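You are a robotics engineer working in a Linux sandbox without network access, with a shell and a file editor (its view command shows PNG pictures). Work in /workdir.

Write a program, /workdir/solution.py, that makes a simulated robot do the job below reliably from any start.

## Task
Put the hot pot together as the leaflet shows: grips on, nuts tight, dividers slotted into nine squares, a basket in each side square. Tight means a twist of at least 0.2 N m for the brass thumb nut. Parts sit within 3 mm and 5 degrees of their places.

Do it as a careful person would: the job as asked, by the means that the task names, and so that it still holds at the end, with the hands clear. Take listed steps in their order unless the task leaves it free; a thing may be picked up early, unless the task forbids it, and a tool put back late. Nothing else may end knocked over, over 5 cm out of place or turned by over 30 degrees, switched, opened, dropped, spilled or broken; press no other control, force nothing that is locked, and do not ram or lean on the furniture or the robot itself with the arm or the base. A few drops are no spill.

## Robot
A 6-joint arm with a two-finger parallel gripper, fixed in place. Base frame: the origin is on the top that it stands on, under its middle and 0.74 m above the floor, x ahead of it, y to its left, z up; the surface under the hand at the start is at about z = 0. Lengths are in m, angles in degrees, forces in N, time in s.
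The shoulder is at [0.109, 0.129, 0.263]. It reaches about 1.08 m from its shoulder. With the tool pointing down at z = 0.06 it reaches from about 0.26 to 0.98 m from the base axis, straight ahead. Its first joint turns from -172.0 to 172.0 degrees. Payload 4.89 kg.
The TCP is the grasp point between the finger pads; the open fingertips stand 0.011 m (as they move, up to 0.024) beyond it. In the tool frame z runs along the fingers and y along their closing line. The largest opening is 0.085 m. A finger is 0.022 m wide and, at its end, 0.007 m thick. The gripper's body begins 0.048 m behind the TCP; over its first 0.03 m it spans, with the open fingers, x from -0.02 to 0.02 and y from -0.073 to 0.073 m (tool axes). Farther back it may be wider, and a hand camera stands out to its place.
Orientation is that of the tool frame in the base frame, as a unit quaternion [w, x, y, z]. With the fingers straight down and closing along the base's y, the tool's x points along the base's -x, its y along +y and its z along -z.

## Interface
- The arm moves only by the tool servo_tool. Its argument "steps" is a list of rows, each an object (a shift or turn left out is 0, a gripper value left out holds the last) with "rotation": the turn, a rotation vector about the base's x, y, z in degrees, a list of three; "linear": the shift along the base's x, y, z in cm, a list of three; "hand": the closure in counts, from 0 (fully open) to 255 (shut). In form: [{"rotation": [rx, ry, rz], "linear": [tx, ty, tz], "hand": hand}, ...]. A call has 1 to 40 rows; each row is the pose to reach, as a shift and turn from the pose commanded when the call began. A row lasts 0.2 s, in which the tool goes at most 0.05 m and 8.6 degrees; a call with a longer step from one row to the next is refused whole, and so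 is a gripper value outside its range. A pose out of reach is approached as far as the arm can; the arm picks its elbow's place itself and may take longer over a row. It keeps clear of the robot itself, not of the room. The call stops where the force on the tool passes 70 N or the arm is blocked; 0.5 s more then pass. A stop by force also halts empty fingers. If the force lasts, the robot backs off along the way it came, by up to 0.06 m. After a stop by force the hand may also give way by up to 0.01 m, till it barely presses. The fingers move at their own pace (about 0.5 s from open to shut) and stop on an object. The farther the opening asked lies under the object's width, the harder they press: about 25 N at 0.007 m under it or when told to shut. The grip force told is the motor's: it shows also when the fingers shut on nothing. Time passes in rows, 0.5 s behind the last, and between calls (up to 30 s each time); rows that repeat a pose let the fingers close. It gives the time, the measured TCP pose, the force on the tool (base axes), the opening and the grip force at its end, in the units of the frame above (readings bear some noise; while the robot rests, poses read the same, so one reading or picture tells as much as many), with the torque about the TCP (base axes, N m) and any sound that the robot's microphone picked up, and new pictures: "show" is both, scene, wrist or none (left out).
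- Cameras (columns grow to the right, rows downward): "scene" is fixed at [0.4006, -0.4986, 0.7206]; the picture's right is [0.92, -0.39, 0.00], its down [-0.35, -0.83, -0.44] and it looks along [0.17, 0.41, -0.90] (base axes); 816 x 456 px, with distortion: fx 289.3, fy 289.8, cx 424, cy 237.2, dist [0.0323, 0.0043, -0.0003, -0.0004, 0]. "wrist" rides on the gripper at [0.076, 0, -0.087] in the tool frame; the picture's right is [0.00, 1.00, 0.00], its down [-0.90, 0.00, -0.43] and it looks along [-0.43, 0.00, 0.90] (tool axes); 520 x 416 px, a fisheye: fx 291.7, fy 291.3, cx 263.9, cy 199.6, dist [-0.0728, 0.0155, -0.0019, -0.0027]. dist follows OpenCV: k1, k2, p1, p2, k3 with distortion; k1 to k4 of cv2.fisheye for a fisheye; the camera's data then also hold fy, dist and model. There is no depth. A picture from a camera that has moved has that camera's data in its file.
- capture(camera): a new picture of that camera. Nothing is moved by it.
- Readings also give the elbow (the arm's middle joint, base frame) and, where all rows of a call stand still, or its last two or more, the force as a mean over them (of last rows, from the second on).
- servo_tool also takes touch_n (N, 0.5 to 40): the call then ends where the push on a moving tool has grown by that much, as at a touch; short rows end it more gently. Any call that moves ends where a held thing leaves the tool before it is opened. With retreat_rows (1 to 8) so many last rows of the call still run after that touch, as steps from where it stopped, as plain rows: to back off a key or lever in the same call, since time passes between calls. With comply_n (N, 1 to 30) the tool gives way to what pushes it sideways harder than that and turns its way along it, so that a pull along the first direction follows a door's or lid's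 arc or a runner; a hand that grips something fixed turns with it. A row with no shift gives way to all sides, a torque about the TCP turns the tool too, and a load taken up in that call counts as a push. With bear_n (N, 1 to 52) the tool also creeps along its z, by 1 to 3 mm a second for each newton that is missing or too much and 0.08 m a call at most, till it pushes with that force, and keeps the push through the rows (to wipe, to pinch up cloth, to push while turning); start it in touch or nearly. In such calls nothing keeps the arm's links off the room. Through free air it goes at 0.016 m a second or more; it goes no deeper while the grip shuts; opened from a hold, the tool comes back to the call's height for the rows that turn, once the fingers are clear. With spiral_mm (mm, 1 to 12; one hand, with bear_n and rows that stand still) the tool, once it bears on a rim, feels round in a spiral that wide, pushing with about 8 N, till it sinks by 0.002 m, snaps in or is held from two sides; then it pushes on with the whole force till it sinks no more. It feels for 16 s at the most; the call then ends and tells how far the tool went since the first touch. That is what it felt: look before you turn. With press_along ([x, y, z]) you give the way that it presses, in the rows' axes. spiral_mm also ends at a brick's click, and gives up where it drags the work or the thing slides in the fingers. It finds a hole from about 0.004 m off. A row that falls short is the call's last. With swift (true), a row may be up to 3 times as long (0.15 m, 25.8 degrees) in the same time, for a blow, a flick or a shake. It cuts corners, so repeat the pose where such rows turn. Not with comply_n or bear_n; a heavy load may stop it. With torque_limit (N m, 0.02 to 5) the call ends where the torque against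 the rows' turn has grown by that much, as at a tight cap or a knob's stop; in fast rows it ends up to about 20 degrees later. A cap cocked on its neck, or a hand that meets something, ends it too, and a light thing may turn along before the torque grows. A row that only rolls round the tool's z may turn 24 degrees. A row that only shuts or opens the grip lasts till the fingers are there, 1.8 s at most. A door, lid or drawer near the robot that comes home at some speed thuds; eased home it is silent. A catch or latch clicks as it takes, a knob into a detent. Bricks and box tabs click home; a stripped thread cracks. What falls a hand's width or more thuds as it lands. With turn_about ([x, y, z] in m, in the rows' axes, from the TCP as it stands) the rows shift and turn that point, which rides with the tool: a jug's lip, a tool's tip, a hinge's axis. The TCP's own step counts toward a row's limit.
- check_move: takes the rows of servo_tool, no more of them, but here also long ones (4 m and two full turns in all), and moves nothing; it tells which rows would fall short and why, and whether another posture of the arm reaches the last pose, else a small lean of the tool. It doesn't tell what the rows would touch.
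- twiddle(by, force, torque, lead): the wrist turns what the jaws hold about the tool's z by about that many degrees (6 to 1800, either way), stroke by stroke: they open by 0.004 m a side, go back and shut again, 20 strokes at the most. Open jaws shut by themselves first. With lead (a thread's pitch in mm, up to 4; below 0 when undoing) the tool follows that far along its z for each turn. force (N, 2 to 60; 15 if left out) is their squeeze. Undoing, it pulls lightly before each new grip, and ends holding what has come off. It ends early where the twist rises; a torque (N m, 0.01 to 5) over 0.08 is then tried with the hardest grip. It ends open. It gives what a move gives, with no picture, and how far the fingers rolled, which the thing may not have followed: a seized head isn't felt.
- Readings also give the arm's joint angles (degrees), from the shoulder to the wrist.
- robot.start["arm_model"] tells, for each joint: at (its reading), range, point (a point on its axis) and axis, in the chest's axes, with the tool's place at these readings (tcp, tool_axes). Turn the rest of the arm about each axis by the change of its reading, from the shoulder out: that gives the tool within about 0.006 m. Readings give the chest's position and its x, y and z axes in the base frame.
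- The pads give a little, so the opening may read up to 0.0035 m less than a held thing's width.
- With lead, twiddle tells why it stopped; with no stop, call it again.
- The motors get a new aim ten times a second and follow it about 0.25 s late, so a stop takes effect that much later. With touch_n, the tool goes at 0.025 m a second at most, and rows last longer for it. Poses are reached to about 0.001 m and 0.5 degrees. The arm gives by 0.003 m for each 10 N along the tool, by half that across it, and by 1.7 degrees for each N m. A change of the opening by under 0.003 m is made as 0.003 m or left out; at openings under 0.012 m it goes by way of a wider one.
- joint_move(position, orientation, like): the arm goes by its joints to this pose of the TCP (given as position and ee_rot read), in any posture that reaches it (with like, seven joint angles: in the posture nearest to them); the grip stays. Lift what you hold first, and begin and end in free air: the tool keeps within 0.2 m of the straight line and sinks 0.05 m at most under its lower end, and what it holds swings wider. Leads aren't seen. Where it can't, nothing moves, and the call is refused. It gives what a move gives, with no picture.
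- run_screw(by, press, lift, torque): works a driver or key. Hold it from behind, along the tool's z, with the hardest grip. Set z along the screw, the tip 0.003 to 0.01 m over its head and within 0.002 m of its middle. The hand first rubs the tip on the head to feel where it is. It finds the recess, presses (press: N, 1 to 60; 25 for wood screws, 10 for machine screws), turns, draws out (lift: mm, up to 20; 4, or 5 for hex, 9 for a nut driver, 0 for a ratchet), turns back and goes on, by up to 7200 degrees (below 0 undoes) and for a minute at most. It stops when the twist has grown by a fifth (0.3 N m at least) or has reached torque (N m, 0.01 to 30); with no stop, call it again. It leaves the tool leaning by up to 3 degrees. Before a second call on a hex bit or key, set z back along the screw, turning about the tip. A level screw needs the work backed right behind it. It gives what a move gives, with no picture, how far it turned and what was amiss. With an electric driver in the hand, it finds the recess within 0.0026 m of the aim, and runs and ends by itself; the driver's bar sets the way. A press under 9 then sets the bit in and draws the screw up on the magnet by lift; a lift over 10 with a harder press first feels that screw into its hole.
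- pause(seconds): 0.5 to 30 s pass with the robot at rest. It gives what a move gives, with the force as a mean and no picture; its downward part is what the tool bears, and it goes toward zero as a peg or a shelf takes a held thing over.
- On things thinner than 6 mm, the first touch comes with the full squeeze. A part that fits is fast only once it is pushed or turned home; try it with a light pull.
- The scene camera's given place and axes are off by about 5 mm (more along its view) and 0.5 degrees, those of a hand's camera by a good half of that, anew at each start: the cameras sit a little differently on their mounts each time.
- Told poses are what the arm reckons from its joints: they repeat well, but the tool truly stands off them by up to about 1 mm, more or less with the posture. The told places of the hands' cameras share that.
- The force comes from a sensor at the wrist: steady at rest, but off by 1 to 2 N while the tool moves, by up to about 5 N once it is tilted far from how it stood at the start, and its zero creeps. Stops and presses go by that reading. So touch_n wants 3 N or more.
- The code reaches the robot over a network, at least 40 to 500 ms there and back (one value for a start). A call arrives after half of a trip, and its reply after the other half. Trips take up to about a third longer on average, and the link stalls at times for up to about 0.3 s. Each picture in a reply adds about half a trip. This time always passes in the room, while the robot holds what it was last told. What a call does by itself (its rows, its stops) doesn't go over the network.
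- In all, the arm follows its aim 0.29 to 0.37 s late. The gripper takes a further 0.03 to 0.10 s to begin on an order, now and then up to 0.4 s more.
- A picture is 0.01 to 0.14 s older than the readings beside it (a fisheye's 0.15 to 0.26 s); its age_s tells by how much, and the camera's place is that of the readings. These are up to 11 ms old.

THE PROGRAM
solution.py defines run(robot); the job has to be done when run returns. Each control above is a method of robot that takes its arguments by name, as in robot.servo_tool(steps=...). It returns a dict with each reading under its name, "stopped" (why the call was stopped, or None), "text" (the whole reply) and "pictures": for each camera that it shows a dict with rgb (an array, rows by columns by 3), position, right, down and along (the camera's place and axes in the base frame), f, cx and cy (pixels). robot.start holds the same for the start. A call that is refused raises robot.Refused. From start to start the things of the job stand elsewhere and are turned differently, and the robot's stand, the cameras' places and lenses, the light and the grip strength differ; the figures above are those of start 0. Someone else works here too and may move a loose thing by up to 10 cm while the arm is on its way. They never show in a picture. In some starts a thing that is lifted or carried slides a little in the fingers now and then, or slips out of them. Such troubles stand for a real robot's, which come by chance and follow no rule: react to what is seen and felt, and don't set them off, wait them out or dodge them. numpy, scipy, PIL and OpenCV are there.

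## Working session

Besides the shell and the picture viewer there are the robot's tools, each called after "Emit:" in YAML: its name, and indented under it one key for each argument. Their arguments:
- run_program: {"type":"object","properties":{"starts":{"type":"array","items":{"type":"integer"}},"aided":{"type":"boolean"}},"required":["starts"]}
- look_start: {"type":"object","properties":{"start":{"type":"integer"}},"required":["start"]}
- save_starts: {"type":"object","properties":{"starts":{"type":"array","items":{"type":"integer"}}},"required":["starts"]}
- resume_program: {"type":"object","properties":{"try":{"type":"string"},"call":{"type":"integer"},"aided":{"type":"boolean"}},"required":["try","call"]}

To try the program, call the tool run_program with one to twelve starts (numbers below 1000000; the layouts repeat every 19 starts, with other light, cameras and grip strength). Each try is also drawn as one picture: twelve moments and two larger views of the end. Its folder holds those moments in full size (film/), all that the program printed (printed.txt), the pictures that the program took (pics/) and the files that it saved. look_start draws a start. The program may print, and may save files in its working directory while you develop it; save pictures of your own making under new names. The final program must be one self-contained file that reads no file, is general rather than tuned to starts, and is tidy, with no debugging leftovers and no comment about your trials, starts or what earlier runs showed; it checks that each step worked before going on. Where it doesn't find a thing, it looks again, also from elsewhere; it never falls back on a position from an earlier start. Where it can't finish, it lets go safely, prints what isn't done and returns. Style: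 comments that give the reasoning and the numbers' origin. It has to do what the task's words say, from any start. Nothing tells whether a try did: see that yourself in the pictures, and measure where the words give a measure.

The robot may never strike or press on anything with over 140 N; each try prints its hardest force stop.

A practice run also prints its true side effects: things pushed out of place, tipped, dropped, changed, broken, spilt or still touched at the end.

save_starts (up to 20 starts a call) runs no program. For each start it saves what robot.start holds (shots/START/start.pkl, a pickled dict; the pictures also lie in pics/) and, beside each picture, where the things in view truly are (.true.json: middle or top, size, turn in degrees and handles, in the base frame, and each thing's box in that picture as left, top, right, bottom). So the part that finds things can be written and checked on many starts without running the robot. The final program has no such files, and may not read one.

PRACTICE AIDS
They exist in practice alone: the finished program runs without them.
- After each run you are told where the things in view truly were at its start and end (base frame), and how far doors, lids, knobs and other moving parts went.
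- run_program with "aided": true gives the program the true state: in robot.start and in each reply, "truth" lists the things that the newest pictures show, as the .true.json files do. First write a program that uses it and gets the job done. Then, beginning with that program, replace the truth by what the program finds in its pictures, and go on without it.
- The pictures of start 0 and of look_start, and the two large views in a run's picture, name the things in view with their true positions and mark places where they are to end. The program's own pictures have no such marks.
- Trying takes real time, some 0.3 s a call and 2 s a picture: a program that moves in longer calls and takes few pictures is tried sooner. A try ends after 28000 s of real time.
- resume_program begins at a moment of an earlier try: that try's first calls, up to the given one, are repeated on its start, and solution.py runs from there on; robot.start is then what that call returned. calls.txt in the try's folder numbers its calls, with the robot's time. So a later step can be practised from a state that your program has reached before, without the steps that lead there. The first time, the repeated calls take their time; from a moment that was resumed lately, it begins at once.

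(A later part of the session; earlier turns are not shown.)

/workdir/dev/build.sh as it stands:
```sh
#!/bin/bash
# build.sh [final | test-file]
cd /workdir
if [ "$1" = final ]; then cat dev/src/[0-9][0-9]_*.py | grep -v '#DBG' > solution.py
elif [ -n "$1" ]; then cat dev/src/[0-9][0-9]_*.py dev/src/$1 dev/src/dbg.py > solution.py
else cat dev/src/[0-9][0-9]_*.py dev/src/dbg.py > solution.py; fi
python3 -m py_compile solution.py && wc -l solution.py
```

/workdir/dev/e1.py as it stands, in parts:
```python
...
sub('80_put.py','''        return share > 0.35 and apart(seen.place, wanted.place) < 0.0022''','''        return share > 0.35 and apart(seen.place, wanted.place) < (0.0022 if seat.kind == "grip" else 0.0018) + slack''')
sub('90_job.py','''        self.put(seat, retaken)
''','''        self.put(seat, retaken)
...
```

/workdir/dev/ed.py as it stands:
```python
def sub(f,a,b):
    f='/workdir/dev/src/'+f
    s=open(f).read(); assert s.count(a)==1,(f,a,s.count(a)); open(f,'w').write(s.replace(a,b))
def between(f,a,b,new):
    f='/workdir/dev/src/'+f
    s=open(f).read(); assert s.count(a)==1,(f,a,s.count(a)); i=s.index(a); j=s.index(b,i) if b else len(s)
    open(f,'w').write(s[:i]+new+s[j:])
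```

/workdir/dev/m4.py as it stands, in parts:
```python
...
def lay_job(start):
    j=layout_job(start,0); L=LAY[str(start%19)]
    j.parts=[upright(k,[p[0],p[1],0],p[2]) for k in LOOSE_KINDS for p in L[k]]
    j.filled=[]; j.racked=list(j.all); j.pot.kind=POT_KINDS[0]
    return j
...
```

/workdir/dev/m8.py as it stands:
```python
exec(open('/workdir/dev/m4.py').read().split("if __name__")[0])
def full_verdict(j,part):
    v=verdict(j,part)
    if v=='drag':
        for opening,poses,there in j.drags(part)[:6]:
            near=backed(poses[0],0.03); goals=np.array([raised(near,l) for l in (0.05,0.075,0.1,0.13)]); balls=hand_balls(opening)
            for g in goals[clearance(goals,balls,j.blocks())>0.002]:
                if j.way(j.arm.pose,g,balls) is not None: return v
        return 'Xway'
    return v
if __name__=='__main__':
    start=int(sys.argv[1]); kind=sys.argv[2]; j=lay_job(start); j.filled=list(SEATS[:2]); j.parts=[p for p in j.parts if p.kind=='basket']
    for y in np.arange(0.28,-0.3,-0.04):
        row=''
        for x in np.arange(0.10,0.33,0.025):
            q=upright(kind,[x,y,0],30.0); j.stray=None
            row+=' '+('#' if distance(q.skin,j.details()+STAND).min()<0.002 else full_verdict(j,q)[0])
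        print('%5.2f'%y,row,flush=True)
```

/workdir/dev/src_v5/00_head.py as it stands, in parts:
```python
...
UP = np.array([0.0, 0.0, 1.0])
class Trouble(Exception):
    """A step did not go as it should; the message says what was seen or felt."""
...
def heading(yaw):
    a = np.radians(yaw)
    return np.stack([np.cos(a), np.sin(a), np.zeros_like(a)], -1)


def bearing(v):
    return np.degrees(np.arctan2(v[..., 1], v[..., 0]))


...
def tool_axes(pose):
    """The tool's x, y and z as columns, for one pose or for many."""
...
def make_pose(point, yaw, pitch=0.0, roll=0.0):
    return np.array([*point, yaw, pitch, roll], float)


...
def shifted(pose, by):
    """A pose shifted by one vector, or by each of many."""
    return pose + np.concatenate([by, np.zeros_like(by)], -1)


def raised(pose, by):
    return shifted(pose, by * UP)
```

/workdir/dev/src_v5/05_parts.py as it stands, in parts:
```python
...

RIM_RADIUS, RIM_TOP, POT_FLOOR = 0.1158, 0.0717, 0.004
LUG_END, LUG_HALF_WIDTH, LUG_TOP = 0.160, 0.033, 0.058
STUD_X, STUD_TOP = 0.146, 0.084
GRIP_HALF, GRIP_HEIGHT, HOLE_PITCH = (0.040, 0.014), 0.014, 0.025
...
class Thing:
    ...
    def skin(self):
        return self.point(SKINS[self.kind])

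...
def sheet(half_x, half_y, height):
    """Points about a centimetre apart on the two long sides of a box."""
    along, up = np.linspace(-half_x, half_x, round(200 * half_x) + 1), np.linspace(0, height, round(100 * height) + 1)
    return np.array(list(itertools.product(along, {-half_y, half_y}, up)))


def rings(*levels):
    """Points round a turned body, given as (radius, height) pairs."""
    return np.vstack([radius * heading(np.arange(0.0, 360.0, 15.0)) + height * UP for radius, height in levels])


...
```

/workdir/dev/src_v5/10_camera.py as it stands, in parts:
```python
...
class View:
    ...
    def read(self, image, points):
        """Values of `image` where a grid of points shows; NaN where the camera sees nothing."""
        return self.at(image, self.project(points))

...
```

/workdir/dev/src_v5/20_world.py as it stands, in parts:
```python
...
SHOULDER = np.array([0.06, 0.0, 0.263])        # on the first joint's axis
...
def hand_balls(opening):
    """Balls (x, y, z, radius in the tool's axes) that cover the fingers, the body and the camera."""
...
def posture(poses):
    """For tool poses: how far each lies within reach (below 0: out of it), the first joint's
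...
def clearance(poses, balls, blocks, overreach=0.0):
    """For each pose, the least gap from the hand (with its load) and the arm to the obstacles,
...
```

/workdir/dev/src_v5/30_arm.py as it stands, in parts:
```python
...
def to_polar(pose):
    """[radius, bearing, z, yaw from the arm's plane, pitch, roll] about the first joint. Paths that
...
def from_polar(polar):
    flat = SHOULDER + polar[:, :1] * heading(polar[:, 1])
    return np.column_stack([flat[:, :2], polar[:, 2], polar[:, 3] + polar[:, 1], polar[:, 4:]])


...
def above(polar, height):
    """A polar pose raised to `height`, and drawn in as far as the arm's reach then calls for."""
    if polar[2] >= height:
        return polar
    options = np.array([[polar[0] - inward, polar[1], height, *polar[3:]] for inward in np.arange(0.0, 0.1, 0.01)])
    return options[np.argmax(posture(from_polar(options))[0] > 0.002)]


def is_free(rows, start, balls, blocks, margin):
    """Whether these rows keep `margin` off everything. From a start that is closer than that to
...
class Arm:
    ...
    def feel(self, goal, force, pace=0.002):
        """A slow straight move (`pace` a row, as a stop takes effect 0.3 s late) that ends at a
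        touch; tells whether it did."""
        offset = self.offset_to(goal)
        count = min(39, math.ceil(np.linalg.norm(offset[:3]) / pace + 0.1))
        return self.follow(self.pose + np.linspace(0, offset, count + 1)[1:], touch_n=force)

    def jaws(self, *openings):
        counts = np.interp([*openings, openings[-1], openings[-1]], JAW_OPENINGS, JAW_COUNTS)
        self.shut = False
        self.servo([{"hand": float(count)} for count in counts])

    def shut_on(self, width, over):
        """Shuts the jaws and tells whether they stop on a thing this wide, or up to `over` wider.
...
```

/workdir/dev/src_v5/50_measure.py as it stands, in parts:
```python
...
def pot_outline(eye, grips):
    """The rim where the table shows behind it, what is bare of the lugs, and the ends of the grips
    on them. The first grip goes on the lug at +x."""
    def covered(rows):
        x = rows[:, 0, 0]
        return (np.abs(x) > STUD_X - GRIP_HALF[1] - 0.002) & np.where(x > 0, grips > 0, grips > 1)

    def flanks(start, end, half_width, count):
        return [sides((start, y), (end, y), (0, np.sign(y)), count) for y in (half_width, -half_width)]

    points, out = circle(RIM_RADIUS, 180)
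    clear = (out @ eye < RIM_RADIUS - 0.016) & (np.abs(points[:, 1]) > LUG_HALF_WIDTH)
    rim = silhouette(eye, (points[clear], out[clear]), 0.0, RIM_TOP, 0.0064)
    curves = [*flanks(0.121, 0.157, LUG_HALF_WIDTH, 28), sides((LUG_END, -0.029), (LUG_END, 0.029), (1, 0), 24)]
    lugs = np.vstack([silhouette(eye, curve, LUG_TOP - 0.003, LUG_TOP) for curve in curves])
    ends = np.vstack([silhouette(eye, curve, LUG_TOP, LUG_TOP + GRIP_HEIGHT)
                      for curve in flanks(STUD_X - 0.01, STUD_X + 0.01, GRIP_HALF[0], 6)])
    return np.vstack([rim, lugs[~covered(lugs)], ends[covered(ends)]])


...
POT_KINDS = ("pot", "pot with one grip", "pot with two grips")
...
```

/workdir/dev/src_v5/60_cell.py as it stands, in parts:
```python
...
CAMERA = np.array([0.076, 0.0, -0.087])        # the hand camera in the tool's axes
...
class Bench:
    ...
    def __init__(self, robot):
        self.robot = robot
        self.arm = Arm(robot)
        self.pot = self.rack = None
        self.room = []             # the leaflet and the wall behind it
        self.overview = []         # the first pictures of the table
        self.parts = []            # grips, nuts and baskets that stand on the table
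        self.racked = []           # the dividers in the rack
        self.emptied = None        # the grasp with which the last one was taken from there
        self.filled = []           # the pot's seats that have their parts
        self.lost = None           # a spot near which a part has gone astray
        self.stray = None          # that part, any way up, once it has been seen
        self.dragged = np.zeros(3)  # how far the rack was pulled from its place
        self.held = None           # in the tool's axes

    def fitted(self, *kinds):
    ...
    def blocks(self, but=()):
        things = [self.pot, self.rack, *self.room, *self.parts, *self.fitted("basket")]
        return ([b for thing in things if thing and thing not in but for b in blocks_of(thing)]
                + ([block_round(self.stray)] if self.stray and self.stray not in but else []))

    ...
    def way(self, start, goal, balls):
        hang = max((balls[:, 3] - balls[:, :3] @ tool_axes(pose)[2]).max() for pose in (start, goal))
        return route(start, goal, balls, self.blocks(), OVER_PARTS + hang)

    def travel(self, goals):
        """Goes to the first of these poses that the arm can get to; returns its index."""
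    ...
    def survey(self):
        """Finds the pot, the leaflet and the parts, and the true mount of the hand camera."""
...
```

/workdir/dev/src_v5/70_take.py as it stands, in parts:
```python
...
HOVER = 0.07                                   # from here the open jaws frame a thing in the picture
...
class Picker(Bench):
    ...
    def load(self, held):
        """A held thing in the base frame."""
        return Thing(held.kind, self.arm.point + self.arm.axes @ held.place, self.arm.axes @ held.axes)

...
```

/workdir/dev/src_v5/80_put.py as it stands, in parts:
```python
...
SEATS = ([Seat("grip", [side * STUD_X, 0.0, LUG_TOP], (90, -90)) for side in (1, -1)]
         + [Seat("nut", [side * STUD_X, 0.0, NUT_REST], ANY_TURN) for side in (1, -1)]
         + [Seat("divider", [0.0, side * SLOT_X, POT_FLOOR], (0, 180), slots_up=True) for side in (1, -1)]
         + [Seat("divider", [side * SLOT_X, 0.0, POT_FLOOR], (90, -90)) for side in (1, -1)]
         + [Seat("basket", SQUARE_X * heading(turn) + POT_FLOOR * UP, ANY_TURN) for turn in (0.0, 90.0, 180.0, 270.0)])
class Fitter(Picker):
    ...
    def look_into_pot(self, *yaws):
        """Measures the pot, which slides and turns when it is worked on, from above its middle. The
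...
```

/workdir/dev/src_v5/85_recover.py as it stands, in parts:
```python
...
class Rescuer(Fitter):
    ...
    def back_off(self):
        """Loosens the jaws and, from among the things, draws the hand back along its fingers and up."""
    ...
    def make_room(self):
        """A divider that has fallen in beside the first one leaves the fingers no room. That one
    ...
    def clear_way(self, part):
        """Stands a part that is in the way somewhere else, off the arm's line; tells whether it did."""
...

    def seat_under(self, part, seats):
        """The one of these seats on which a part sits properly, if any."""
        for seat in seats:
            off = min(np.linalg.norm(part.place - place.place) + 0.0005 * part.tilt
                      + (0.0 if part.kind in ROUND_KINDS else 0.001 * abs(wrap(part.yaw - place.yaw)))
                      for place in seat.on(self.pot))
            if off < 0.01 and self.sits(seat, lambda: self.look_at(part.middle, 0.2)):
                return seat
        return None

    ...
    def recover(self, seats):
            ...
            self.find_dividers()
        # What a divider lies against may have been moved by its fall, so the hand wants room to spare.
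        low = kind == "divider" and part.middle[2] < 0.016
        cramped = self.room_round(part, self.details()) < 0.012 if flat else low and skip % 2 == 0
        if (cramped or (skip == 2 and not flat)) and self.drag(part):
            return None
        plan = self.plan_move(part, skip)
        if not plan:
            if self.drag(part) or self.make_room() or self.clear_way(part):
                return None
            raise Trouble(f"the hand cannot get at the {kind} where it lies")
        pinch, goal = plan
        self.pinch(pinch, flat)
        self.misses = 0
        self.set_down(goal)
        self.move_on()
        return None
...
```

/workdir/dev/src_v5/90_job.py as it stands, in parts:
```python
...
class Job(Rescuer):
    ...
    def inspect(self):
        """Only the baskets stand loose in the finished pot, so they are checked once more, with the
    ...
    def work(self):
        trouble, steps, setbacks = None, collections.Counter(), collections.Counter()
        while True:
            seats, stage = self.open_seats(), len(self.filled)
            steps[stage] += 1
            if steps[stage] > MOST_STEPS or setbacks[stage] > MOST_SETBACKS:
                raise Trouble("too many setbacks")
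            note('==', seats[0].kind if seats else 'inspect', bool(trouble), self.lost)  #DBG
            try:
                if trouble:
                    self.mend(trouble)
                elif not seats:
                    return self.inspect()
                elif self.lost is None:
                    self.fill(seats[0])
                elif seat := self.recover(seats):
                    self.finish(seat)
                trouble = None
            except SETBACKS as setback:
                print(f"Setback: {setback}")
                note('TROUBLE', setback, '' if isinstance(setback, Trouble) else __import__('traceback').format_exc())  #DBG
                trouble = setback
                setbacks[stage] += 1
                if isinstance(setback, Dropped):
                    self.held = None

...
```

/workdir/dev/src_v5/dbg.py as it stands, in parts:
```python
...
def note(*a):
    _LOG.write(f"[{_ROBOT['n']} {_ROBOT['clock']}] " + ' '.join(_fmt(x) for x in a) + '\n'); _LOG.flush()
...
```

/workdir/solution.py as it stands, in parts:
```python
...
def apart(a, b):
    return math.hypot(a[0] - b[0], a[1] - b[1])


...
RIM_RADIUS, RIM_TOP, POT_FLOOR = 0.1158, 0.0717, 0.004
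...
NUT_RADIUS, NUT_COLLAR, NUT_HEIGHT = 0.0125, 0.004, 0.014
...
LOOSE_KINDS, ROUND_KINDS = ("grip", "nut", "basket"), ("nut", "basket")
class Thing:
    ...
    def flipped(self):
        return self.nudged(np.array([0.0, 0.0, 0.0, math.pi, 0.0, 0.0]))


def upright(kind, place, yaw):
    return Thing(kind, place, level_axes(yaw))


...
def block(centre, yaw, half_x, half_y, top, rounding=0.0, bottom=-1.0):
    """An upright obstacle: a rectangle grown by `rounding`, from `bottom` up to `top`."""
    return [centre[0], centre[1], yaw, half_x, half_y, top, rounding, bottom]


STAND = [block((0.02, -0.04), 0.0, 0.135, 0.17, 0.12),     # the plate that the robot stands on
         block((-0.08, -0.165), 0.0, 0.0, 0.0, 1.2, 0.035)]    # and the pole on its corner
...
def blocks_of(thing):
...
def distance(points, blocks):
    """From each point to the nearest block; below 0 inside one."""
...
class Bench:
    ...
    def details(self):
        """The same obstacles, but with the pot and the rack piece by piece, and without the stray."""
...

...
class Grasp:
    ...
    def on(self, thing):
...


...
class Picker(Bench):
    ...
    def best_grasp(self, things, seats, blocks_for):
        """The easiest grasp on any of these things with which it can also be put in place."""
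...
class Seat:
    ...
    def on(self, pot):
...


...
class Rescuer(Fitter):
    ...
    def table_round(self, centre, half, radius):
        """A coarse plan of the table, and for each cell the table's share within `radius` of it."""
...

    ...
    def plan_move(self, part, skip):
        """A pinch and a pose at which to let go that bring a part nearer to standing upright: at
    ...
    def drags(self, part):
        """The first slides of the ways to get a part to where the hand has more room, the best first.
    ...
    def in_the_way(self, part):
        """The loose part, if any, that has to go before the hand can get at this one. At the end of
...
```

```bash
cd /workdir/dev; cat > m9.py <<'E'
# look poses that the arm can get to: can it always get away again?
exec(open('/workdir/dev/m8.py').read().rsplit('if __name__',1)[0])
tot=collections.Counter(); t0=time.time()
for start in (109,111,114,120):
    j=lay_job(start); j.filled=list(SEATS[:2]); j.pot.kind=POT_KINDS[2]; home=j.arm.pose; balls=hand_balls(0.085)
    rng=np.random.default_rng(start); n=0
    while n<150:
        far=rng.random()<0.3
        target=SHOULDER*[1,1,0]+(rng.uniform(0.85,1.08) if far else rng.uniform(0.17,0.34))*heading(bearing(j.pot.place-SHOULDER)+rng.uniform(-45,45))
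        yaw,tilt,away=rng.uniform(0,360),rng.choice([40,25,10,55]),rng.choice([0.2,0.26])
        pose=make_pose(target,yaw,tilt-15.0); sight=heading(yaw)*math.sin(math.radians(tilt))-UP*math.cos(math.radians(tilt))
        goal=shifted(pose,-away*sight-tool_axes(pose)@CAMERA)
        gap=clearance(goal[None],balls,j.blocks())[0]
        if not 0.002<gap<0.03: continue
        n+=1
        if j.way(home,goal,balls) is None: tot[('far' if far else 'near','no way in')]+=1; continue
        there=goal+rng.normal(0,1,6)*[5e-4,5e-4,5e-4,0.3,0.3,0.3]
        out=make_pose(j.pot.place+0.22*UP,home[3])
        tot[('far' if far else 'near','ok' if j.way(there,out,balls) is not None else 'TRAPPED')]+=1
print(sorted(tot.items()),round(time.time()-t0))
E
timeout 280 python3 m9.py
python3 - <<'E'
exec(open('/workdir/dev/ed.py').read())
between('30_arm.py','def above(polar, height):','def is_free(','''def above(polar, height):
    """A polar pose raised to `height`, and drawn in as far as the arm's reach then calls for; or, close
    to the base, moved out as far as keeps the hand off the shoulder."""
    if polar[2] >= height:
        return polar
    steps = np.arange(0.0, 0.1, 0.01) * (2.0 if polar[0] < 0.4 else -1.0)
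    options = np.array([[polar[0] + step, polar[1], height, *polar[3:]] for step in steps])
    poses = from_polar(options)
    return options[np.argmax((posture(poses)[0] > 0.002) & (clearance(poses, hand_balls(0.04), []) > 0.01))]


''')
E
timeout 280 python3 m9.py; grep -n "above(" src/[0-9]*.py
```

```text
[(('far', 'ok'), 93), (('near', 'no way in'), 15), (('near', 'ok'), 492)] 19
[(('far', 'ok'), 96), (('near', 'no way in'), 6), (('near', 'ok'), 498)] 17
src/30_arm.py:40:def above(polar, height):
src/30_arm.py:74:        over_a, over_b = above(a, height), above(b, height)
src/60_cell.py:93:            rows = polar_path([start, above(start + [0, swing, 0, 0, 0, 0], OVER_ALL)])
src/85_recover.py:486:            self.arm.straight(from_polar(above(to_polar(self.arm.pose), self.arm.point[2] + 0.08)[None])[0])
```

```bash
cd /workdir/dev; python3 - <<'E'
exec(open('/workdir/dev/ed.py').read())
between('30_arm.py','def above(polar, height):','def is_free(','''def above(polar, height):
    """A polar pose raised to `height`, and drawn in as far as the arm's reach then calls for; or, close
    to the base, moved out as far as keeps the hand off the shoulder."""
    if polar[2] >= height:
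        return polar
    close = polar[0] < 0.4
    options = np.array([[polar[0] + step * (0.02 if close else -0.01), polar[1], height, *polar[3:]]
                        for step in range(10)])
    poses = from_polar(options)
    return options[np.argmax(clearance(poses, hand_balls(0.04), []) > 0.01 if close else posture(poses)[0] > 0.002)]


''')
E
python3 /tmp/a.py | head -9 | cut -c1-150; timeout 280 python3 m9.py
cat > src/t17.py <<'E'

def run(robot):
    j = Job(robot)
    print('from', to_polar(j.arm.pose).round(2))
    j.back_off(); print('backed', to_polar(j.arm.pose).round(2))
    j.survey(); print('surveyed', j.pot.place.round(3))
E
./build.sh t17.py
```

```text
167 [ 0.22  0.18  0.11 54.51 -4.94 -0.1 ] spare 0.002 gap 0.038 [ 0.24 48.2   0.11  6.31 -4.94 -0.1 ] usual
171 [  0.24   0.13   0.11 144.99  39.97   0.11] spare 0.002 gap 0.040 [  0.22  34.55   0.11 110.45  39.97   0.11] usual
175 [   0.21    0.18    0.12 -105.17   25.11    0.16] spare 0.053 gap 0.047 [   0.23   49.81    0.12 -154.97   25.11    0.16] usual
178 [  0.19   0.18   0.12 -60.19  24.67  -0.02] spare 0.004 gap 0.010 [   0.22   52.85    0.12 -113.04   24.67   -0.02] usual
193 [  0.61   0.18   0.22 -60.08   0.04  -0.08] spare 0.206 gap 0.140 [  0.58  18.27   0.22 -78.35   0.04  -0.08] usual
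195 [   0.21    0.18    0.12 -105.31   24.99   -0.11] spare 0.053 gap 0.047 [   0.23   49.69    0.12 -155.     24.99   -0.11] usual
199 [ 0.22  0.18  0.11 54.7  -5.09 -0.15] spare 0.003 gap 0.039 [ 0.25 48.18  0.11  6.53 -5.09 -0.15] usual
202 [  0.25   0.13   0.11 144.9   39.94   0.14] spare 0.002 gap 0.041 [  0.22  34.38   0.11 110.52  39.94   0.14] usual
207 [   0.22    0.17    0.11 -130.07   24.7     0.25] spare 0.023 gap 0.065 [   0.24   47.29    0.11 -177.36   24.7     0.25] usual
[(('far', 'ok'), 96), (('near', 'no way in'), 6), (('near', 'ok'), 498)] 16
2839 solution.py
```

Emit:
resume_program:
  try: "078_start147"
  call: 142

```text
start 147: the program ran to its end; ended at 411 s after 28 calls; force stops 0; side effects: none; picture: runs/079_start147/film.png
truly, at the start (base frame, m): hot pot middle [0.606, 0.189, 0.042], turned -136.0 degrees; divider middle [0.805, 0.515, 0.039], turned -21.0 degrees; divider middle [0.791, 0.477, 0.039], turned -21.0 degrees; divider middle [0.777, 0.44, 0.039], turned -21.0 degrees; divider middle [0.762, 0.402, 0.039], turned -21.0 degrees; dipping basket middle [0.467, 0.33, 0.055], turned -132.0 degrees; dipping basket middle [0.551, -0.178, 0.055], turned 119.0 degrees; dipping basket middle [0.558, -0.074, 0.055], turned 42.0 degrees; dipping basket middle [0.311, -0.12, 0.055], turned 56.0 degrees; wooden grip middle [0.267, -0.236, 0.007], turned -122.0 degrees; wooden grip middle [0.406, 0.012, 0.007], turned -141.0 degrees; brass thumb nut middle [0.258, 0.155, 0.007], turned 161.0 degrees; brass thumb nut middle [0.488, 0.023, 0.007], turned 99.0 degrees; leaflet middle [0.812, 0.052, 0.133], turned -136.0 degrees
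truly, at the end (base frame, m): hot pot middle [0.606, 0.189, 0.042], turned -136.0 degrees; divider middle [0.805, 0.515, 0.039], turned -21.0 degrees; divider middle [0.791, 0.477, 0.039], turned -21.0 degrees; divider middle [0.777, 0.44, 0.039], turned -21.0 degrees; divider middle [0.762, 0.402, 0.039], turned -21.0 degrees; dipping basket middle [0.467, 0.33, 0.055], turned -132.0 degrees; dipping basket middle [0.551, -0.178, 0.055], turned 119.0 degrees; dipping basket middle [0.558, -0.074, 0.055], turned 42.0 degrees; dipping basket middle [0.311, -0.12, 0.055], turned 56.0 degrees; wooden grip middle [0.502, 0.087, 0.065], turned 44.0 degrees; wooden grip middle [0.711, 0.291, 0.065], turned -135.0 degrees; brass thumb nut middle [0.205, 0.155, 0.007], turned 165.0 degrees; brass thumb nut middle [0.488, 0.023, 0.007], turned 99.0 degrees; leaflet middle [0.812, 0.052, 0.133], turned -136.0 degrees
from [ 2.2000e-01  5.2820e+01  1.2000e-01 -1.1295e+02  2.4790e+01 -7.0000e-02]
backed [ 3.0000e-01  5.5730e+01  2.2000e-01 -1.1584e+02  2.4850e+01  4.0000e-02]
surveyed [0.606 0.189 0.   ]
```

```bash
cd /workdir/dev; cp final_v5.py ../solution.py; cat > m10.py <<'E'
exec(open('/workdir/dev/m8.py').read().rsplit('if __name__',1)[0])
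half=int(sys.argv[1]); out=[]; t0=time.time()
for start in STARTS[half::2]:
    j=lay_job(start); rng=np.random.default_rng(start+7); allparts=list(j.parts)
    plan,table=j.table_round(j.pot.place,0.75,0.03); G=plan.points[table>0.8][:,:2]
    for kind,count in (('nut',40),('grip',14)):
        order=LOOSE_KINDS.index(kind); j.filled=list(SEATS[:[0,2][order]]); j.pot.kind=POT_KINDS[len(j.filled)]
        src=[p for p in allparts if p.kind==kind]; n=0
        while n<count:
            s=src[rng.integers(2)]; j.parts=[q for q in allparts if q is not s and LOOSE_KINDS.index(q.kind)>=order]
            seat=SEATS[2*order+rng.integers(2)].on(j.pot)[0]; t=rng.uniform(0,1)
            p=(s.place+t*(seat.place-s.place))*[1,1,0]+np.r_[rng.normal(0,0.07 if kind=='nut' else 0.03,2),0]
            if apart(p,j.pot.place)<RIM_RADIUS: continue
            q=upright(kind,p,rng.uniform(0,360))
            if kind=='nut' and rng.random()<0.5: q=q.flipped(); q.place[2]=NUT_HEIGHT
            j.stray=None
            low=j.details()+STAND+[block(j.pot.place,0,0,0,0.07,0.112)]
            if distance(q.skin,low).min()<0.0 or np.linalg.norm(G-p[:2],axis=1).min()>0.02: continue
            n+=1
            j.stray=q
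            seats=[SEATS[2*order]]
            v='usual' if q.tilt<10 and j.best_grasp([q],seats[0].on(j.pot),lambda _:j.blocks(but=[q])) else 'pinch' if j.plan_move(q,0) else 'drag' if j.drags(q) else 'clear' if j.in_the_way(q) else 'NONE'
            out.append((start,kind,q.place,q.axes,v,[(t.kind,t.place,t.yaw) for t in j.parts]))
            if v in('NONE','clear'):
                L=(p-j.pot.place)@j.pot.axes
                print(start%19,kind,v,'pot-frame',np.abs(L[:2]*1e3).round(),'rack %.3f'%apart(p,j.rack.place),'leaflet %.3f'%distance(p+0.005*UP,blocks_of(j.room[0])),'r %.2f'%apart(p,SHOULDER),flush=True)
pickle.dump(out,open(f'/workdir/dev/m10_{half}.pkl','wb'))
print(sorted(collections.Counter((o[1],o[4]) for o in out).items()),round(time.time()-t0))
E
(timeout 1500 python3 m10.py 0 > /tmp/m4_0.txt 2>&1 &) ; timeout 560 python3 m10.py 1 > /tmp/m4_1.txt 2>&1; sleep 10; cat /tmp/m4_0.txt /tmp/m4_1.txt
```

```text
15 nut clear pot-frame [208. 258.] rack 0.584 leaflet 0.428 r 0.65
2 nut clear pot-frame [527.  89.] rack 0.831 leaflet 0.252 r 1.04
4 nut clear pot-frame [164. 292.] rack 0.532 leaflet 0.036 r 0.86
18 nut clear pot-frame [213.  44.] rack 0.516 leaflet 0.182 r 0.72
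5 nut NONE pot-frame [197. 591.] rack 0.915 leaflet 0.481 r 1.13
[(('grip', 'drag'), 3), (('grip', 'pinch'), 14), (('grip', 'usual'), 109), (('nut', 'NONE'), 1), (('nut', 'clear'), 1), (('nut', 'drag'), 8), (('nut', 'pinch'), 183), (('nut', 'usual'), 167)] 204
```

```bash
sleep 120; cat /tmp/m4_0.txt
```

```text
15 nut clear pot-frame [208. 258.] rack 0.584 leaflet 0.428 r 0.65
2 nut clear pot-frame [527.  89.] rack 0.831 leaflet 0.252 r 1.04
4 nut clear pot-frame [164. 292.] rack 0.532 leaflet 0.036 r 0.86
10 nut NONE pot-frame [ 45. 615.] rack 0.904 leaflet 0.252 r 1.14
[(('grip', 'drag'), 1), (('grip', 'pinch'), 17), (('grip', 'usual'), 122), (('nut', 'NONE'), 1), (('nut', 'clear'), 3), (('nut', 'drag'), 5), (('nut', 'pinch'), 221), (('nut', 'usual'), 170)] 260
```

```bash
cd /workdir/dev; python3 - <<'E'
exec(open('/workdir/dev/m8.py').read().rsplit('if __name__',1)[0])
C=sum((pickle.load(open(f'm10_{h}.pkl','rb')) for h in (0,1)),[])
pots={s:lay_job(s).pot for s in STARTS}
for s,k,p,a,v,_ in C:
    L=np.abs((p-pots[s].place)@pots[s].axes)
    if k=='nut' and L[0]<0.175 and L[1]<0.05: print(s%19,(L[:2]*1e3).round(),'up' if a[2,2]>0 else 'down',v,end=' | ')
E
```

```text
17 [174.  43.] down pinch | 17 [165.  48.] down pinch | 17 [174.  35.] up usual | 0 [171.  49.] up usual | 0 [165.  46.] up usual | 4 [153.  43.] up usual | 14 [160.  49.] up usual | 18 [147.  49.] up usual | 1 [173.  39.] down pinch | 3 [171.  39.] down pinch | 5 [170.  50.] up pinch | 9 [161.  45.] down pinch | 11 [171.  34.] up usual | 
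```

```bash
cd /workdir/dev; cat > m11.py <<'E'
exec(open('/workdir/dev/m8.py').read().rsplit('if __name__',1)[0])
def setup(j,allparts,kind,si):
    order=LOOSE_KINDS.index(kind); j.filled=list(SEATS[:[0,2][order]]); j.pot.kind=POT_KINDS[len(j.filled)]
    s=[p for p in allparts if p.kind==kind][si]; j.parts=[q for q in allparts if q is not s and LOOSE_KINDS.index(q.kind)>=order]
    return s,order
def rate(j,q):
    j.stray=q; seat=next(s for s in SEATS if s.kind==q.kind)
    return 'usual' if q.tilt<10 and j.best_grasp([q],seat.on(j.pot),lambda _:j.blocks(but=[q])) else 'pinch' if j.plan_move(q,0) else 'drag' if j.drags(q) else 'clear' if j.in_the_way(q) else 'NONE'
if __name__=='__main__':
  half=int(sys.argv[1]); out=[]; t0=time.time(); total=0
  for start in STARTS[half::2]:
    j=lay_job(start); rng=np.random.default_rng(start+7); allparts=list(j.parts)
    for kind,count in (('nut',10),('grip',3)):
        n=0
        while n<count:
            si=rng.integers(2); s,order=setup(j,allparts,kind,si)
            seat=SEATS[2*order+rng.integers(2)].on(j.pot)[0]; t=rng.uniform(0,1)
            p=(s.place+t*(seat.place-s.place))*[1,1,0]+np.r_[rng.normal(0,0.07 if kind=='nut' else 0.03,2),0]
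            q=upright(kind,p,rng.uniform(0,360))
            if kind=='nut' and rng.random()<0.5: q=q.flipped(); q.place[2]=NUT_HEIGHT
            if distance(q.skin,j.details()+STAND+[block(j.pot.place,0,0,0,0.07,0.112)]).min()<0.0: continue
            total+=kind=='nut'
            if apart(p,j.pot.place)>0.17: continue
            n+=1; v=rate(j,q); out.append((start,kind,si,q.place,q.axes,v))
            if v=='NONE': print(start%19,kind,np.abs(((p-j.pot.place)@j.pot.axes)[:2]*1e3).round(),'up' if q.tilt<10 else 'down',end=' | ',flush=True)
  pickle.dump(out,open(f'/workdir/dev/m11_{half}.pkl','wb'))
  print(sorted(collections.Counter((o[1],o[5]) for o in out).items()),'nut draws',total,round(time.time()-t0))
E
(timeout 1500 python3 m11.py 0 > /tmp/m4_0.txt 2>&1 &) ; timeout 560 python3 m11.py 1 > /tmp/m4_1.txt 2>&1; sleep 15; cat /tmp/m4_0.txt; echo; cat /tmp/m4_1.txt
```

```text
13 nut [153.  23.] up | 15 nut [128.   4.] down | 15 nut [130.  18.] down | 15 nut [141.  12.] down | 17 nut [132.  29.] up | 17 nut [130.  39.] down | 0 nut [135.  37.] down | 2 nut [139.  15.] down | 4 nut [137.   6.] down | 6 nut [155.  16.] up | 6 nut [146.  33.] down | 8 nut [116.  56.] up | 8 nut [129.   2.] up | 8 nut [138.  35.] down | 8 nut [130.  30.] up | 10 nut [132.  17.] up | 12 nut [133.  25.] down | [(('grip', 'drag'), 5), (('grip', 'pinch'), 17), (('grip', 'usual'), 8), (('nut', 'NONE'), 17), (('nut', 'clear'), 1), (('nut', 'drag'), 4), (('nut', 'pinch'), 49), (('nut', 'usual'), 29)] nut draws 473 100

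14 nut [132.  20.] down | 14 nut [131.   7.] down | 16 nut [128.  16.] up | 16 nut [128.  36.] down | 16 nut [143.   6.] up | 18 nut [154.   6.] down | 18 nut [148.  11.] down | 18 nut [129.  34.] up | 18 nut [163.  10.] down | 1 nut [120.  47.] down | 1 nut [136.  31.] down | 1 nut [153.  11.] up | 1 nut [136.  39.] up | 3 nut [134.  31.] up | 3 nut [137.  49.] down | 5 nut [137.  15.] down | 7 nut [151.  12.] down | 9 nut [140.   0.] up | 9 nut [ 17. 132.] down | 9 nut [128.  25.] down | 9 nut [152.  17.] down | 11 nut [120.  52.] up | 11 nut [129.  44.] up | [(('grip', 'clear'), 1), (('grip', 'drag'), 4), (('grip', 'pinch'), 9), (('grip', 'usual'), 13), (('nut', 'NONE'), 23), (('nut', 'clear'), 2), (('nut', 'drag'), 2), (('nut', 'pinch'), 41), (('nut', 'usual'), 22)] nut draws 355 109
```

```bash
cd /workdir/dev; python3 - <<'E'
exec(open('/workdir/dev/ed.py').read())
sub('05_parts.py','''RIM_RADIUS, RIM_TOP, POT_FLOOR = 0.1158, 0.0717, 0.004
''','''RIM_RADIUS, RIM_TOP, RIM_WIDTH, POT_FLOOR = 0.1158, 0.0717, 0.0064, 0.004
''')
sub('50_measure.py','0.0, RIM_TOP, 0.0064)','0.0, RIM_TOP, RIM_WIDTH)')
sub('60_cell.py','''        self.held = None           # in the tool's axes
''','''        self.home = None           # the pot's own place, while it is slid aside
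        self.held = None           # in the tool's axes
''')
sub('85_recover.py','''    def seat_under(self, part, seats):''','''    def rim_pinch(self, way):
        """A pose that pinches the pot's rim by a corner square, as nearly in line with `way` as leaves
        the hand free to go there; or None."""
        outs = sorted(heading(self.pot.yaw + np.arange(45.0, 360.0, 90.0)), key=lambda out: -abs(out @ way))
        shifts = np.array([share * way + lift * UP for share in (0.0, 0.5, 1.0) for lift in (0.0, HOVER, 0.11)])
        for out, turn in itertools.product(outs, (90, -90)):
            point = self.pot.place + (RIM_RADIUS - RIM_WIDTH / 2) * out + (RIM_TOP + 0.01) * UP
            pose = make_pose(point, bearing(out) + turn)       # the fingertips reach 14 mm down the wall
            if clearance(shifted(pose, shifts), hand_balls(0.025), self.blocks(but=[self.pot])).min() > 0.005:
                return pose
        return None

    def slide_pot(self, goal):
        self.arm.jaws(0.085)
        self.look_into_pot(self.arm.pose[3])
        way = goal - self.pot.place
        pose = self.rim_pinch(way)
        if pose is None:
            raise Trouble("the hand has no room to slide the pot")
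        self.arm.jaws(0.025)
        self.travel([raised(pose, HOVER)])
        if self.arm.feel(pose, 6.0, pace=0.005) or not self.arm.shut_on(RIM_WIDTH, over=0.003):
            raise Trouble("the jaws have missed the pot's rim")
        self.arm.feel(shifted(self.arm.pose, way), 25.0)
        note('slid pot', way * 1e3, (self.arm.point - pose[:3]) * 1e3, self.arm.reading['ft_force'])  #DBG
        self.pot.place = self.pot.place + (self.arm.point - pose[:3]) * [1, 1, 0]
        self.back_off()

    def gap_to_pot(self, part, place):
        """From a part to the pot, if that stood at this place; below 0 under a lug."""
        return distance(part.skin + self.pot.place - place, blocks_of(self.pot)).min()

    def uncover(self, part):
        """Slides the pot away from a part that has rolled under a lug, for the time being, and keeps it
        1 cm off everything else; tells whether there was call and room for that."""
        here = self.pot.place
        beside = apart(part.middle, here) > RIM_RADIUS and part.skin[:, 2].min() < 0.005
        if self.home is not None or not beside or self.gap_to_pot(part, here) > 0.03:
            return False
        others = STAND + [b for thing in (self.rack, *self.room, *self.parts) if thing for b in blocks_of(thing)]
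        outline = self.pot.point(np.vstack([rings((RIM_RADIUS, 0.0), (RIM_RADIUS, RIM_TOP)),
                                            sheet(LUG_END, GRIP_HALF[0], 0.01) + LUG_TOP * UP]))
        ways = [length * heading(bearing(here - part.middle) + turn)
                for length in (0.07, 0.05, 0.03) for turn in range(-75, 90, 15)]
        for way in sorted(ways, key=lambda way: -self.gap_to_pot(part, here + way)):
            gaps = distance(outline + np.linspace(0.0, way, 6)[:, None], others)
            if (gaps >= np.minimum(0.01, gaps[0])).all() and self.rim_pinch(way) is not None:
                self.home = here
                self.slide_pot(here + way)
                return True
        return False

    def pot_may_go_home(self, seats):
        """Whether the pot stands aside, and the part that it had covered has been fetched."""
        if self.home is None or self.held or self.lost is not None:
            return False
        left = [part for part in self.parts if seats and part.kind == seats[0].kind]
        return (all(self.gap_to_pot(part, self.home) > 0.03 for part in left)
                and self.rim_pinch(self.home - self.pot.place) is not None)

    def seat_under(self, part, seats):''')
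sub('85_recover.py','self.make_room() or self.clear_way(part):','self.make_room() or self.clear_way(part) or self.uncover(part):')
sub('90_job.py','''                elif not seats:
                    return self.inspect()
''','''                elif self.pot_may_go_home(seats):
                    self.slide_pot(self.home)
                    self.home = None
                elif not seats:
                    return self.inspect()
''')
E
cat > m12.py <<'E'
exec(open('/workdir/dev/m11.py').read().rsplit('if __name__',1)[0])
half=int(sys.argv[1]); last=None; tot=collections.Counter()
for start,kind,si,place,axes,v in pickle.load(open(f'/workdir/dev/m11_{half}.pkl','rb')):
    if v!='NONE': continue
    if start!=last: j=lay_job(start); allparts=list(j.parts); last=start; home=j.pot.place.copy()
    j.pot.place=home.copy(); j.home=None; setup(j,allparts,kind,si); q=Thing(kind,place,axes); j.stray=q
    def slide(goal): j.pot.place=goal
    j.slide_pot=slide
    ok=j.uncover(q); w=rate(j,q) if ok else 'no room'; tot[w]+=1
    print(start%19,w,round(apart(j.pot.place,home)*1e3),'gap %d'%(j.gap_to_pot(q,j.pot.place)*1e3),end=' | ',flush=True)
print(tot)
E
(timeout 500 python3 m12.py 0 > /tmp/m4_0.txt 2>&1 &) ; timeout 500 python3 m12.py 1 > /tmp/m4_1.txt 2>&1; sleep 15; cat /tmp/m4_0.txt; echo; cat /tmp/m4_1.txt
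```

```text
13 usual 70 gap 50 | 15 NONE 30 gap -13 | 15 drag 30 gap -4 | 15 pinch 30 gap -9 | 17 usual 70 gap 38 | 17 pinch 70 gap 27 | 0 pinch 70 gap 46 | 2 pinch 70 gap 36 | 4 pinch 70 gap 21 | 6 pinch 70 gap 52 | 6 pinch 70 gap 43 | 8 usual 70 gap 61 | 8 usual 70 gap 26 | 8 pinch 70 gap 50 | 8 usual 70 gap 44 | 10 usual 70 gap 29 | 12 pinch 50 gap 10 | Counter({'pinch': 9, 'usual': 6, 'NONE': 1, 'drag': 1})

14 pinch 50 gap 13 | 14 pinch 50 gap -12 | 16 usual 70 gap 32 | 16 pinch 70 gap 50 | 16 usual 70 gap 40 | 18 pinch 50 gap 3 | 18 pinch 50 gap 21 | 18 usual 70 gap 37 | 18 pinch 50 gap 38 | 1 pinch 50 gap 39 | 1 pinch 70 gap 34 | 1 usual 70 gap 39 | 1 usual 50 gap 33 | 3 usual 50 gap 28 | 3 pinch 50 gap 46 | 5 pinch 70 gap 34 | 7 pinch 70 gap 48 | 9 usual 70 gap 15 | 9 pinch 70 gap 75 | 9 pinch 70 gap 38 | 9 pinch 70 gap 20 | 11 usual 70 gap 58 | 11 usual 70 gap 54 | Counter({'pinch': 14, 'usual': 9})
```

```bash
cd /workdir && md5sum solution.py dev/final_v5.py && wc -l solution.py dev/src/* && ls dev && ls | tail -30 && diff -r dev/src dev/src_v5
```

```text
0d862e97d4c3c8f203d2ee5d3d2ce66f  solution.py
0d862e97d4c3c8f203d2ee5d3d2ce66f  dev/final_v5.py
  2721 solution.py
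   100 dev/src/00_head.py
    95 dev/src/05_parts.py
   102 dev/src/10_camera.py
   151 dev/src/20_world.py
   205 dev/src/30_arm.py
   156 dev/src/40_find.py
   199 dev/src/50_measure.py
   274 dev/src/55_fallen.py
   188 dev/src/60_cell.py
   341 dev/src/70_take.py
   223 dev/src/80_put.py
   690 dev/src/85_recover.py
   105 dev/src/90_job.py
    68 dev/src/dbg.py
    22 dev/src/t1.py
    18 dev/src/t10.py
    38 dev/src/t11.py
    27 dev/src/t12.py
    29 dev/src/t13.py
    17 dev/src/t14.py
    13 dev/src/t15.py
    23 dev/src/t16.py
     6 dev/src/t17.py
    11 dev/src/t2.py
    12 dev/src/t3.py
    44 dev/src/t4.py
    14 dev/src/t5.py
    16 dev/src/t6.py
    44 dev/src/t7.py
    18 dev/src/t8.py
     6 dev/src/t9.py
     8 dev/src/t_state.py
  5984 total
above.py
ba.py
base.py
bb.py
bc.py
bd.py
be.py
bf.py
bg.py
bh.py
bi.py
bj.py
bk.py
bl.py
bm.py
bn.py
bo.py
build.sh
cam.py
chk.py
drops.py
e1.py
e2.py
e3.py
e4.py
e5.py
e6.py
e7.py
ed.py
final_v4.py
final_v5.py
fit1.npy
fit1.py
lay.py
layouts.json
lib.py
log.sh
m10.py
m10_0.pkl
m10_1.pkl
m11.py
m11_0.pkl
m11_1.pkl
m12.py
m2.py
m2_0.pkl
m2_1.pkl
m3.py
m3_0.pkl
m3_1.pkl
m4.py
m4_0.pkl
m4_1.pkl
m5.py
m6.py
m7.py
m8.py
m9.py
mc.py
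mc0.pkl
mc1.pkl
moved.py
plan.py
rect1.py
rect2.py
rect3.py
replay.py
rimchk.py
rl.py
rpa.py
runlib.py
sheet.py
slides.py
spirals.py
src
src_v1
src_v2
src_v3
src_v4
src_v5
st_plate.py
survey_runs.json
t_a.py
t_b.py
t_cal.py
t_cls.py
t_col.py
t_div.py
t_fallen.py
t_far.py
t_fit.py
t_in.py
t_in2.py
t_pot.py
t_route.py
t_shape.py
t_shape2.py
t_slot.py
t_wall.py
t_wall2.py
tools.py
v2.py
__pycache__
dev
pics
runs
shots
solution.py
start0
v
diff -r dev/src/05_parts.py dev/src_v5/05_parts.py
5c5
< RIM_RADIUS, RIM_TOP, RIM_WIDTH, POT_FLOOR = 0.1158, 0.0717, 0.0064, 0.004
---
> RIM_RADIUS, RIM_TOP, POT_FLOOR = 0.1158, 0.0717, 0.004
diff -r dev/src/30_arm.py dev/src_v5/30_arm.py
41,42c41
<     """A polar pose raised to `height`, and drawn in as far as the arm's reach then calls for; or, close
<     to the base, moved out as far as keeps the hand off the shoulder."""
---
>     """A polar pose raised to `height`, and drawn in as far as the arm's reach then calls for."""
45,49c44,45
<     close = polar[0] < 0.4
<     options = np.array([[polar[0] + step * (0.02 if close else -0.01), polar[1], height, *polar[3:]]
<                         for step in range(10)])
<     poses = from_polar(options)
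<     return options[np.argmax(clearance(poses, hand_balls(0.04), []) > 0.01 if close else posture(poses)[0] > 0.002)]
---
>     options = np.array([[polar[0] - inward, polar[1], height, *polar[3:]] for inward in np.arange(0.0, 0.1, 0.01)])
>     return options[np.argmax(posture(from_polar(options))[0] > 0.002)]
diff -r dev/src/50_measure.py dev/src_v5/50_measure.py
44c44
<     rim = silhouette(eye, (points[clear], out[clear]), 0.0, RIM_TOP, RIM_WIDTH)
---
>     rim = silhouette(eye, (points[clear], out[clear]), 0.0, RIM_TOP, 0.0064)
diff -r dev/src/60_cell.py dev/src_v5/60_cell.py
25d24
<         self.home = None           # the pot's own place, while it is slid aside
diff -r dev/src/85_recover.py dev/src_v5/85_recover.py
558,617d557
<     def rim_pinch(self, way):
<         """A pose that pinches the pot's rim by a corner square, as nearly in line with `way` as leaves
<         the hand free to go there; or None."""
<         outs = sorted(heading(self.pot.yaw + np.arange(45.0, 360.0, 90.0)), key=lambda out: -abs(out @ way))
<         shifts = np.array([share * way + lift * UP for share in (0.0, 0.5, 1.0) for lift in (0.0, HOVER, 0.11)])
<         for out, turn in itertools.product(outs, (90, -90)):
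<             point = self.pot.place + (RIM_RADIUS - RIM_WIDTH / 2) * out + (RIM_TOP + 0.01) * UP
<             pose = make_pose(point, bearing(out) + turn)       # the fingertips reach 14 mm down the wall
<             if clearance(shifted(pose, shifts), hand_balls(0.025), self.blocks(but=[self.pot])).min() > 0.005:
<                 return pose
<         return None
< 
<     def slide_pot(self, goal):
<         self.arm.jaws(0.085)
<         self.look_into_pot(self.arm.pose[3])
<         way = goal - self.pot.place
<         pose = self.rim_pinch(way)
<         if pose is None:
<             raise Trouble("the hand has no room to slide the pot")
<         self.arm.jaws(0.025)
<         self.travel([raised(pose, HOVER)])
<         if self.arm.feel(pose, 6.0, pace=0.005) or not self.arm.shut_on(RIM_WIDTH, over=0.003):
<             raise Trouble("the jaws have missed the pot's rim")
<         self.arm.feel(shifted(self.arm.pose, way), 25.0)
<         note('slid pot', way * 1e3, (self.arm.point - pose[:3]) * 1e3, self.arm.reading['ft_force'])  #DBG
<         self.pot.place = self.pot.place + (self.arm.point - pose[:3]) * [1, 1, 0]
<         self.back_off()
< 
<     def gap_to_pot(self, part, place):
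<         """From a part to the pot, if that stood at this place; below 0 under a lug."""
<         return distance(part.skin + self.pot.place - place, blocks_of(self.pot)).min()
< 
<     def uncover(self, part):
<         """Slides the pot away from a part that has rolled under a lug, for the time being, and keeps it
<         1 cm off everything else; tells whether there was call and room for that."""
<         here = self.pot.place
<         beside = apart(part.middle, here) > RIM_RADIUS and part.skin[:, 2].min() < 0.005
<         if self.home is not None or not beside or self.gap_to_pot(part, here) > 0.03:
<             return False
<         others = STAND + [b for thing in (self.rack, *self.room, *self.parts) if thing for b in blocks_of(thing)]
<         outline = self.pot.point(np.vstack([rings((RIM_RADIUS, 0.0), (RIM_RADIUS, RIM_TOP)),
<                                             sheet(LUG_END, GRIP_HALF[0], 0.01) + LUG_TOP * UP]))
<         ways = [length * heading(bearing(here - part.middle) + turn)
<                 for length in (0.07, 0.05, 0.03) for turn in range(-75, 90, 15)]
<         for way in sorted(ways, key=lambda way: -self.gap_to_pot(part, here + way)):
<             gaps = distance(outline + np.linspace(0.0, way, 6)[:, None], others)
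<             if (gaps >= np.minimum(0.01, gaps[0])).all() and self.rim_pinch(way) is not None:
<                 self.home = here
<                 self.slide_pot(here + way)
<                 return True
<         return False
< 
<     def pot_may_go_home(self, seats):
<         """Whether the pot stands aside, and the part that it had covered has been fetched."""
<         if self.home is None or self.held or self.lost is not None:
<             return False
<         left = [part for part in self.parts if seats and part.kind == seats[0].kind]
<         return (all(self.gap_to_pot(part, self.home) > 0.03 for part in left)
<                 and self.rim_pinch(self.home - self.pot.place) is not None)
< 
673c613
<             if self.drag(part) or self.make_room() or self.clear_way(part) or self.uncover(part):
---
>             if self.drag(part) or self.make_room() or self.clear_way(part):
diff -r dev/src/90_job.py dev/src_v5/90_job.py
67,69d66
<                 elif self.pot_may_go_home(seats):
<                     self.slide_pot(self.home)
<                     self.home = None
Only in dev/src: t17.py
```

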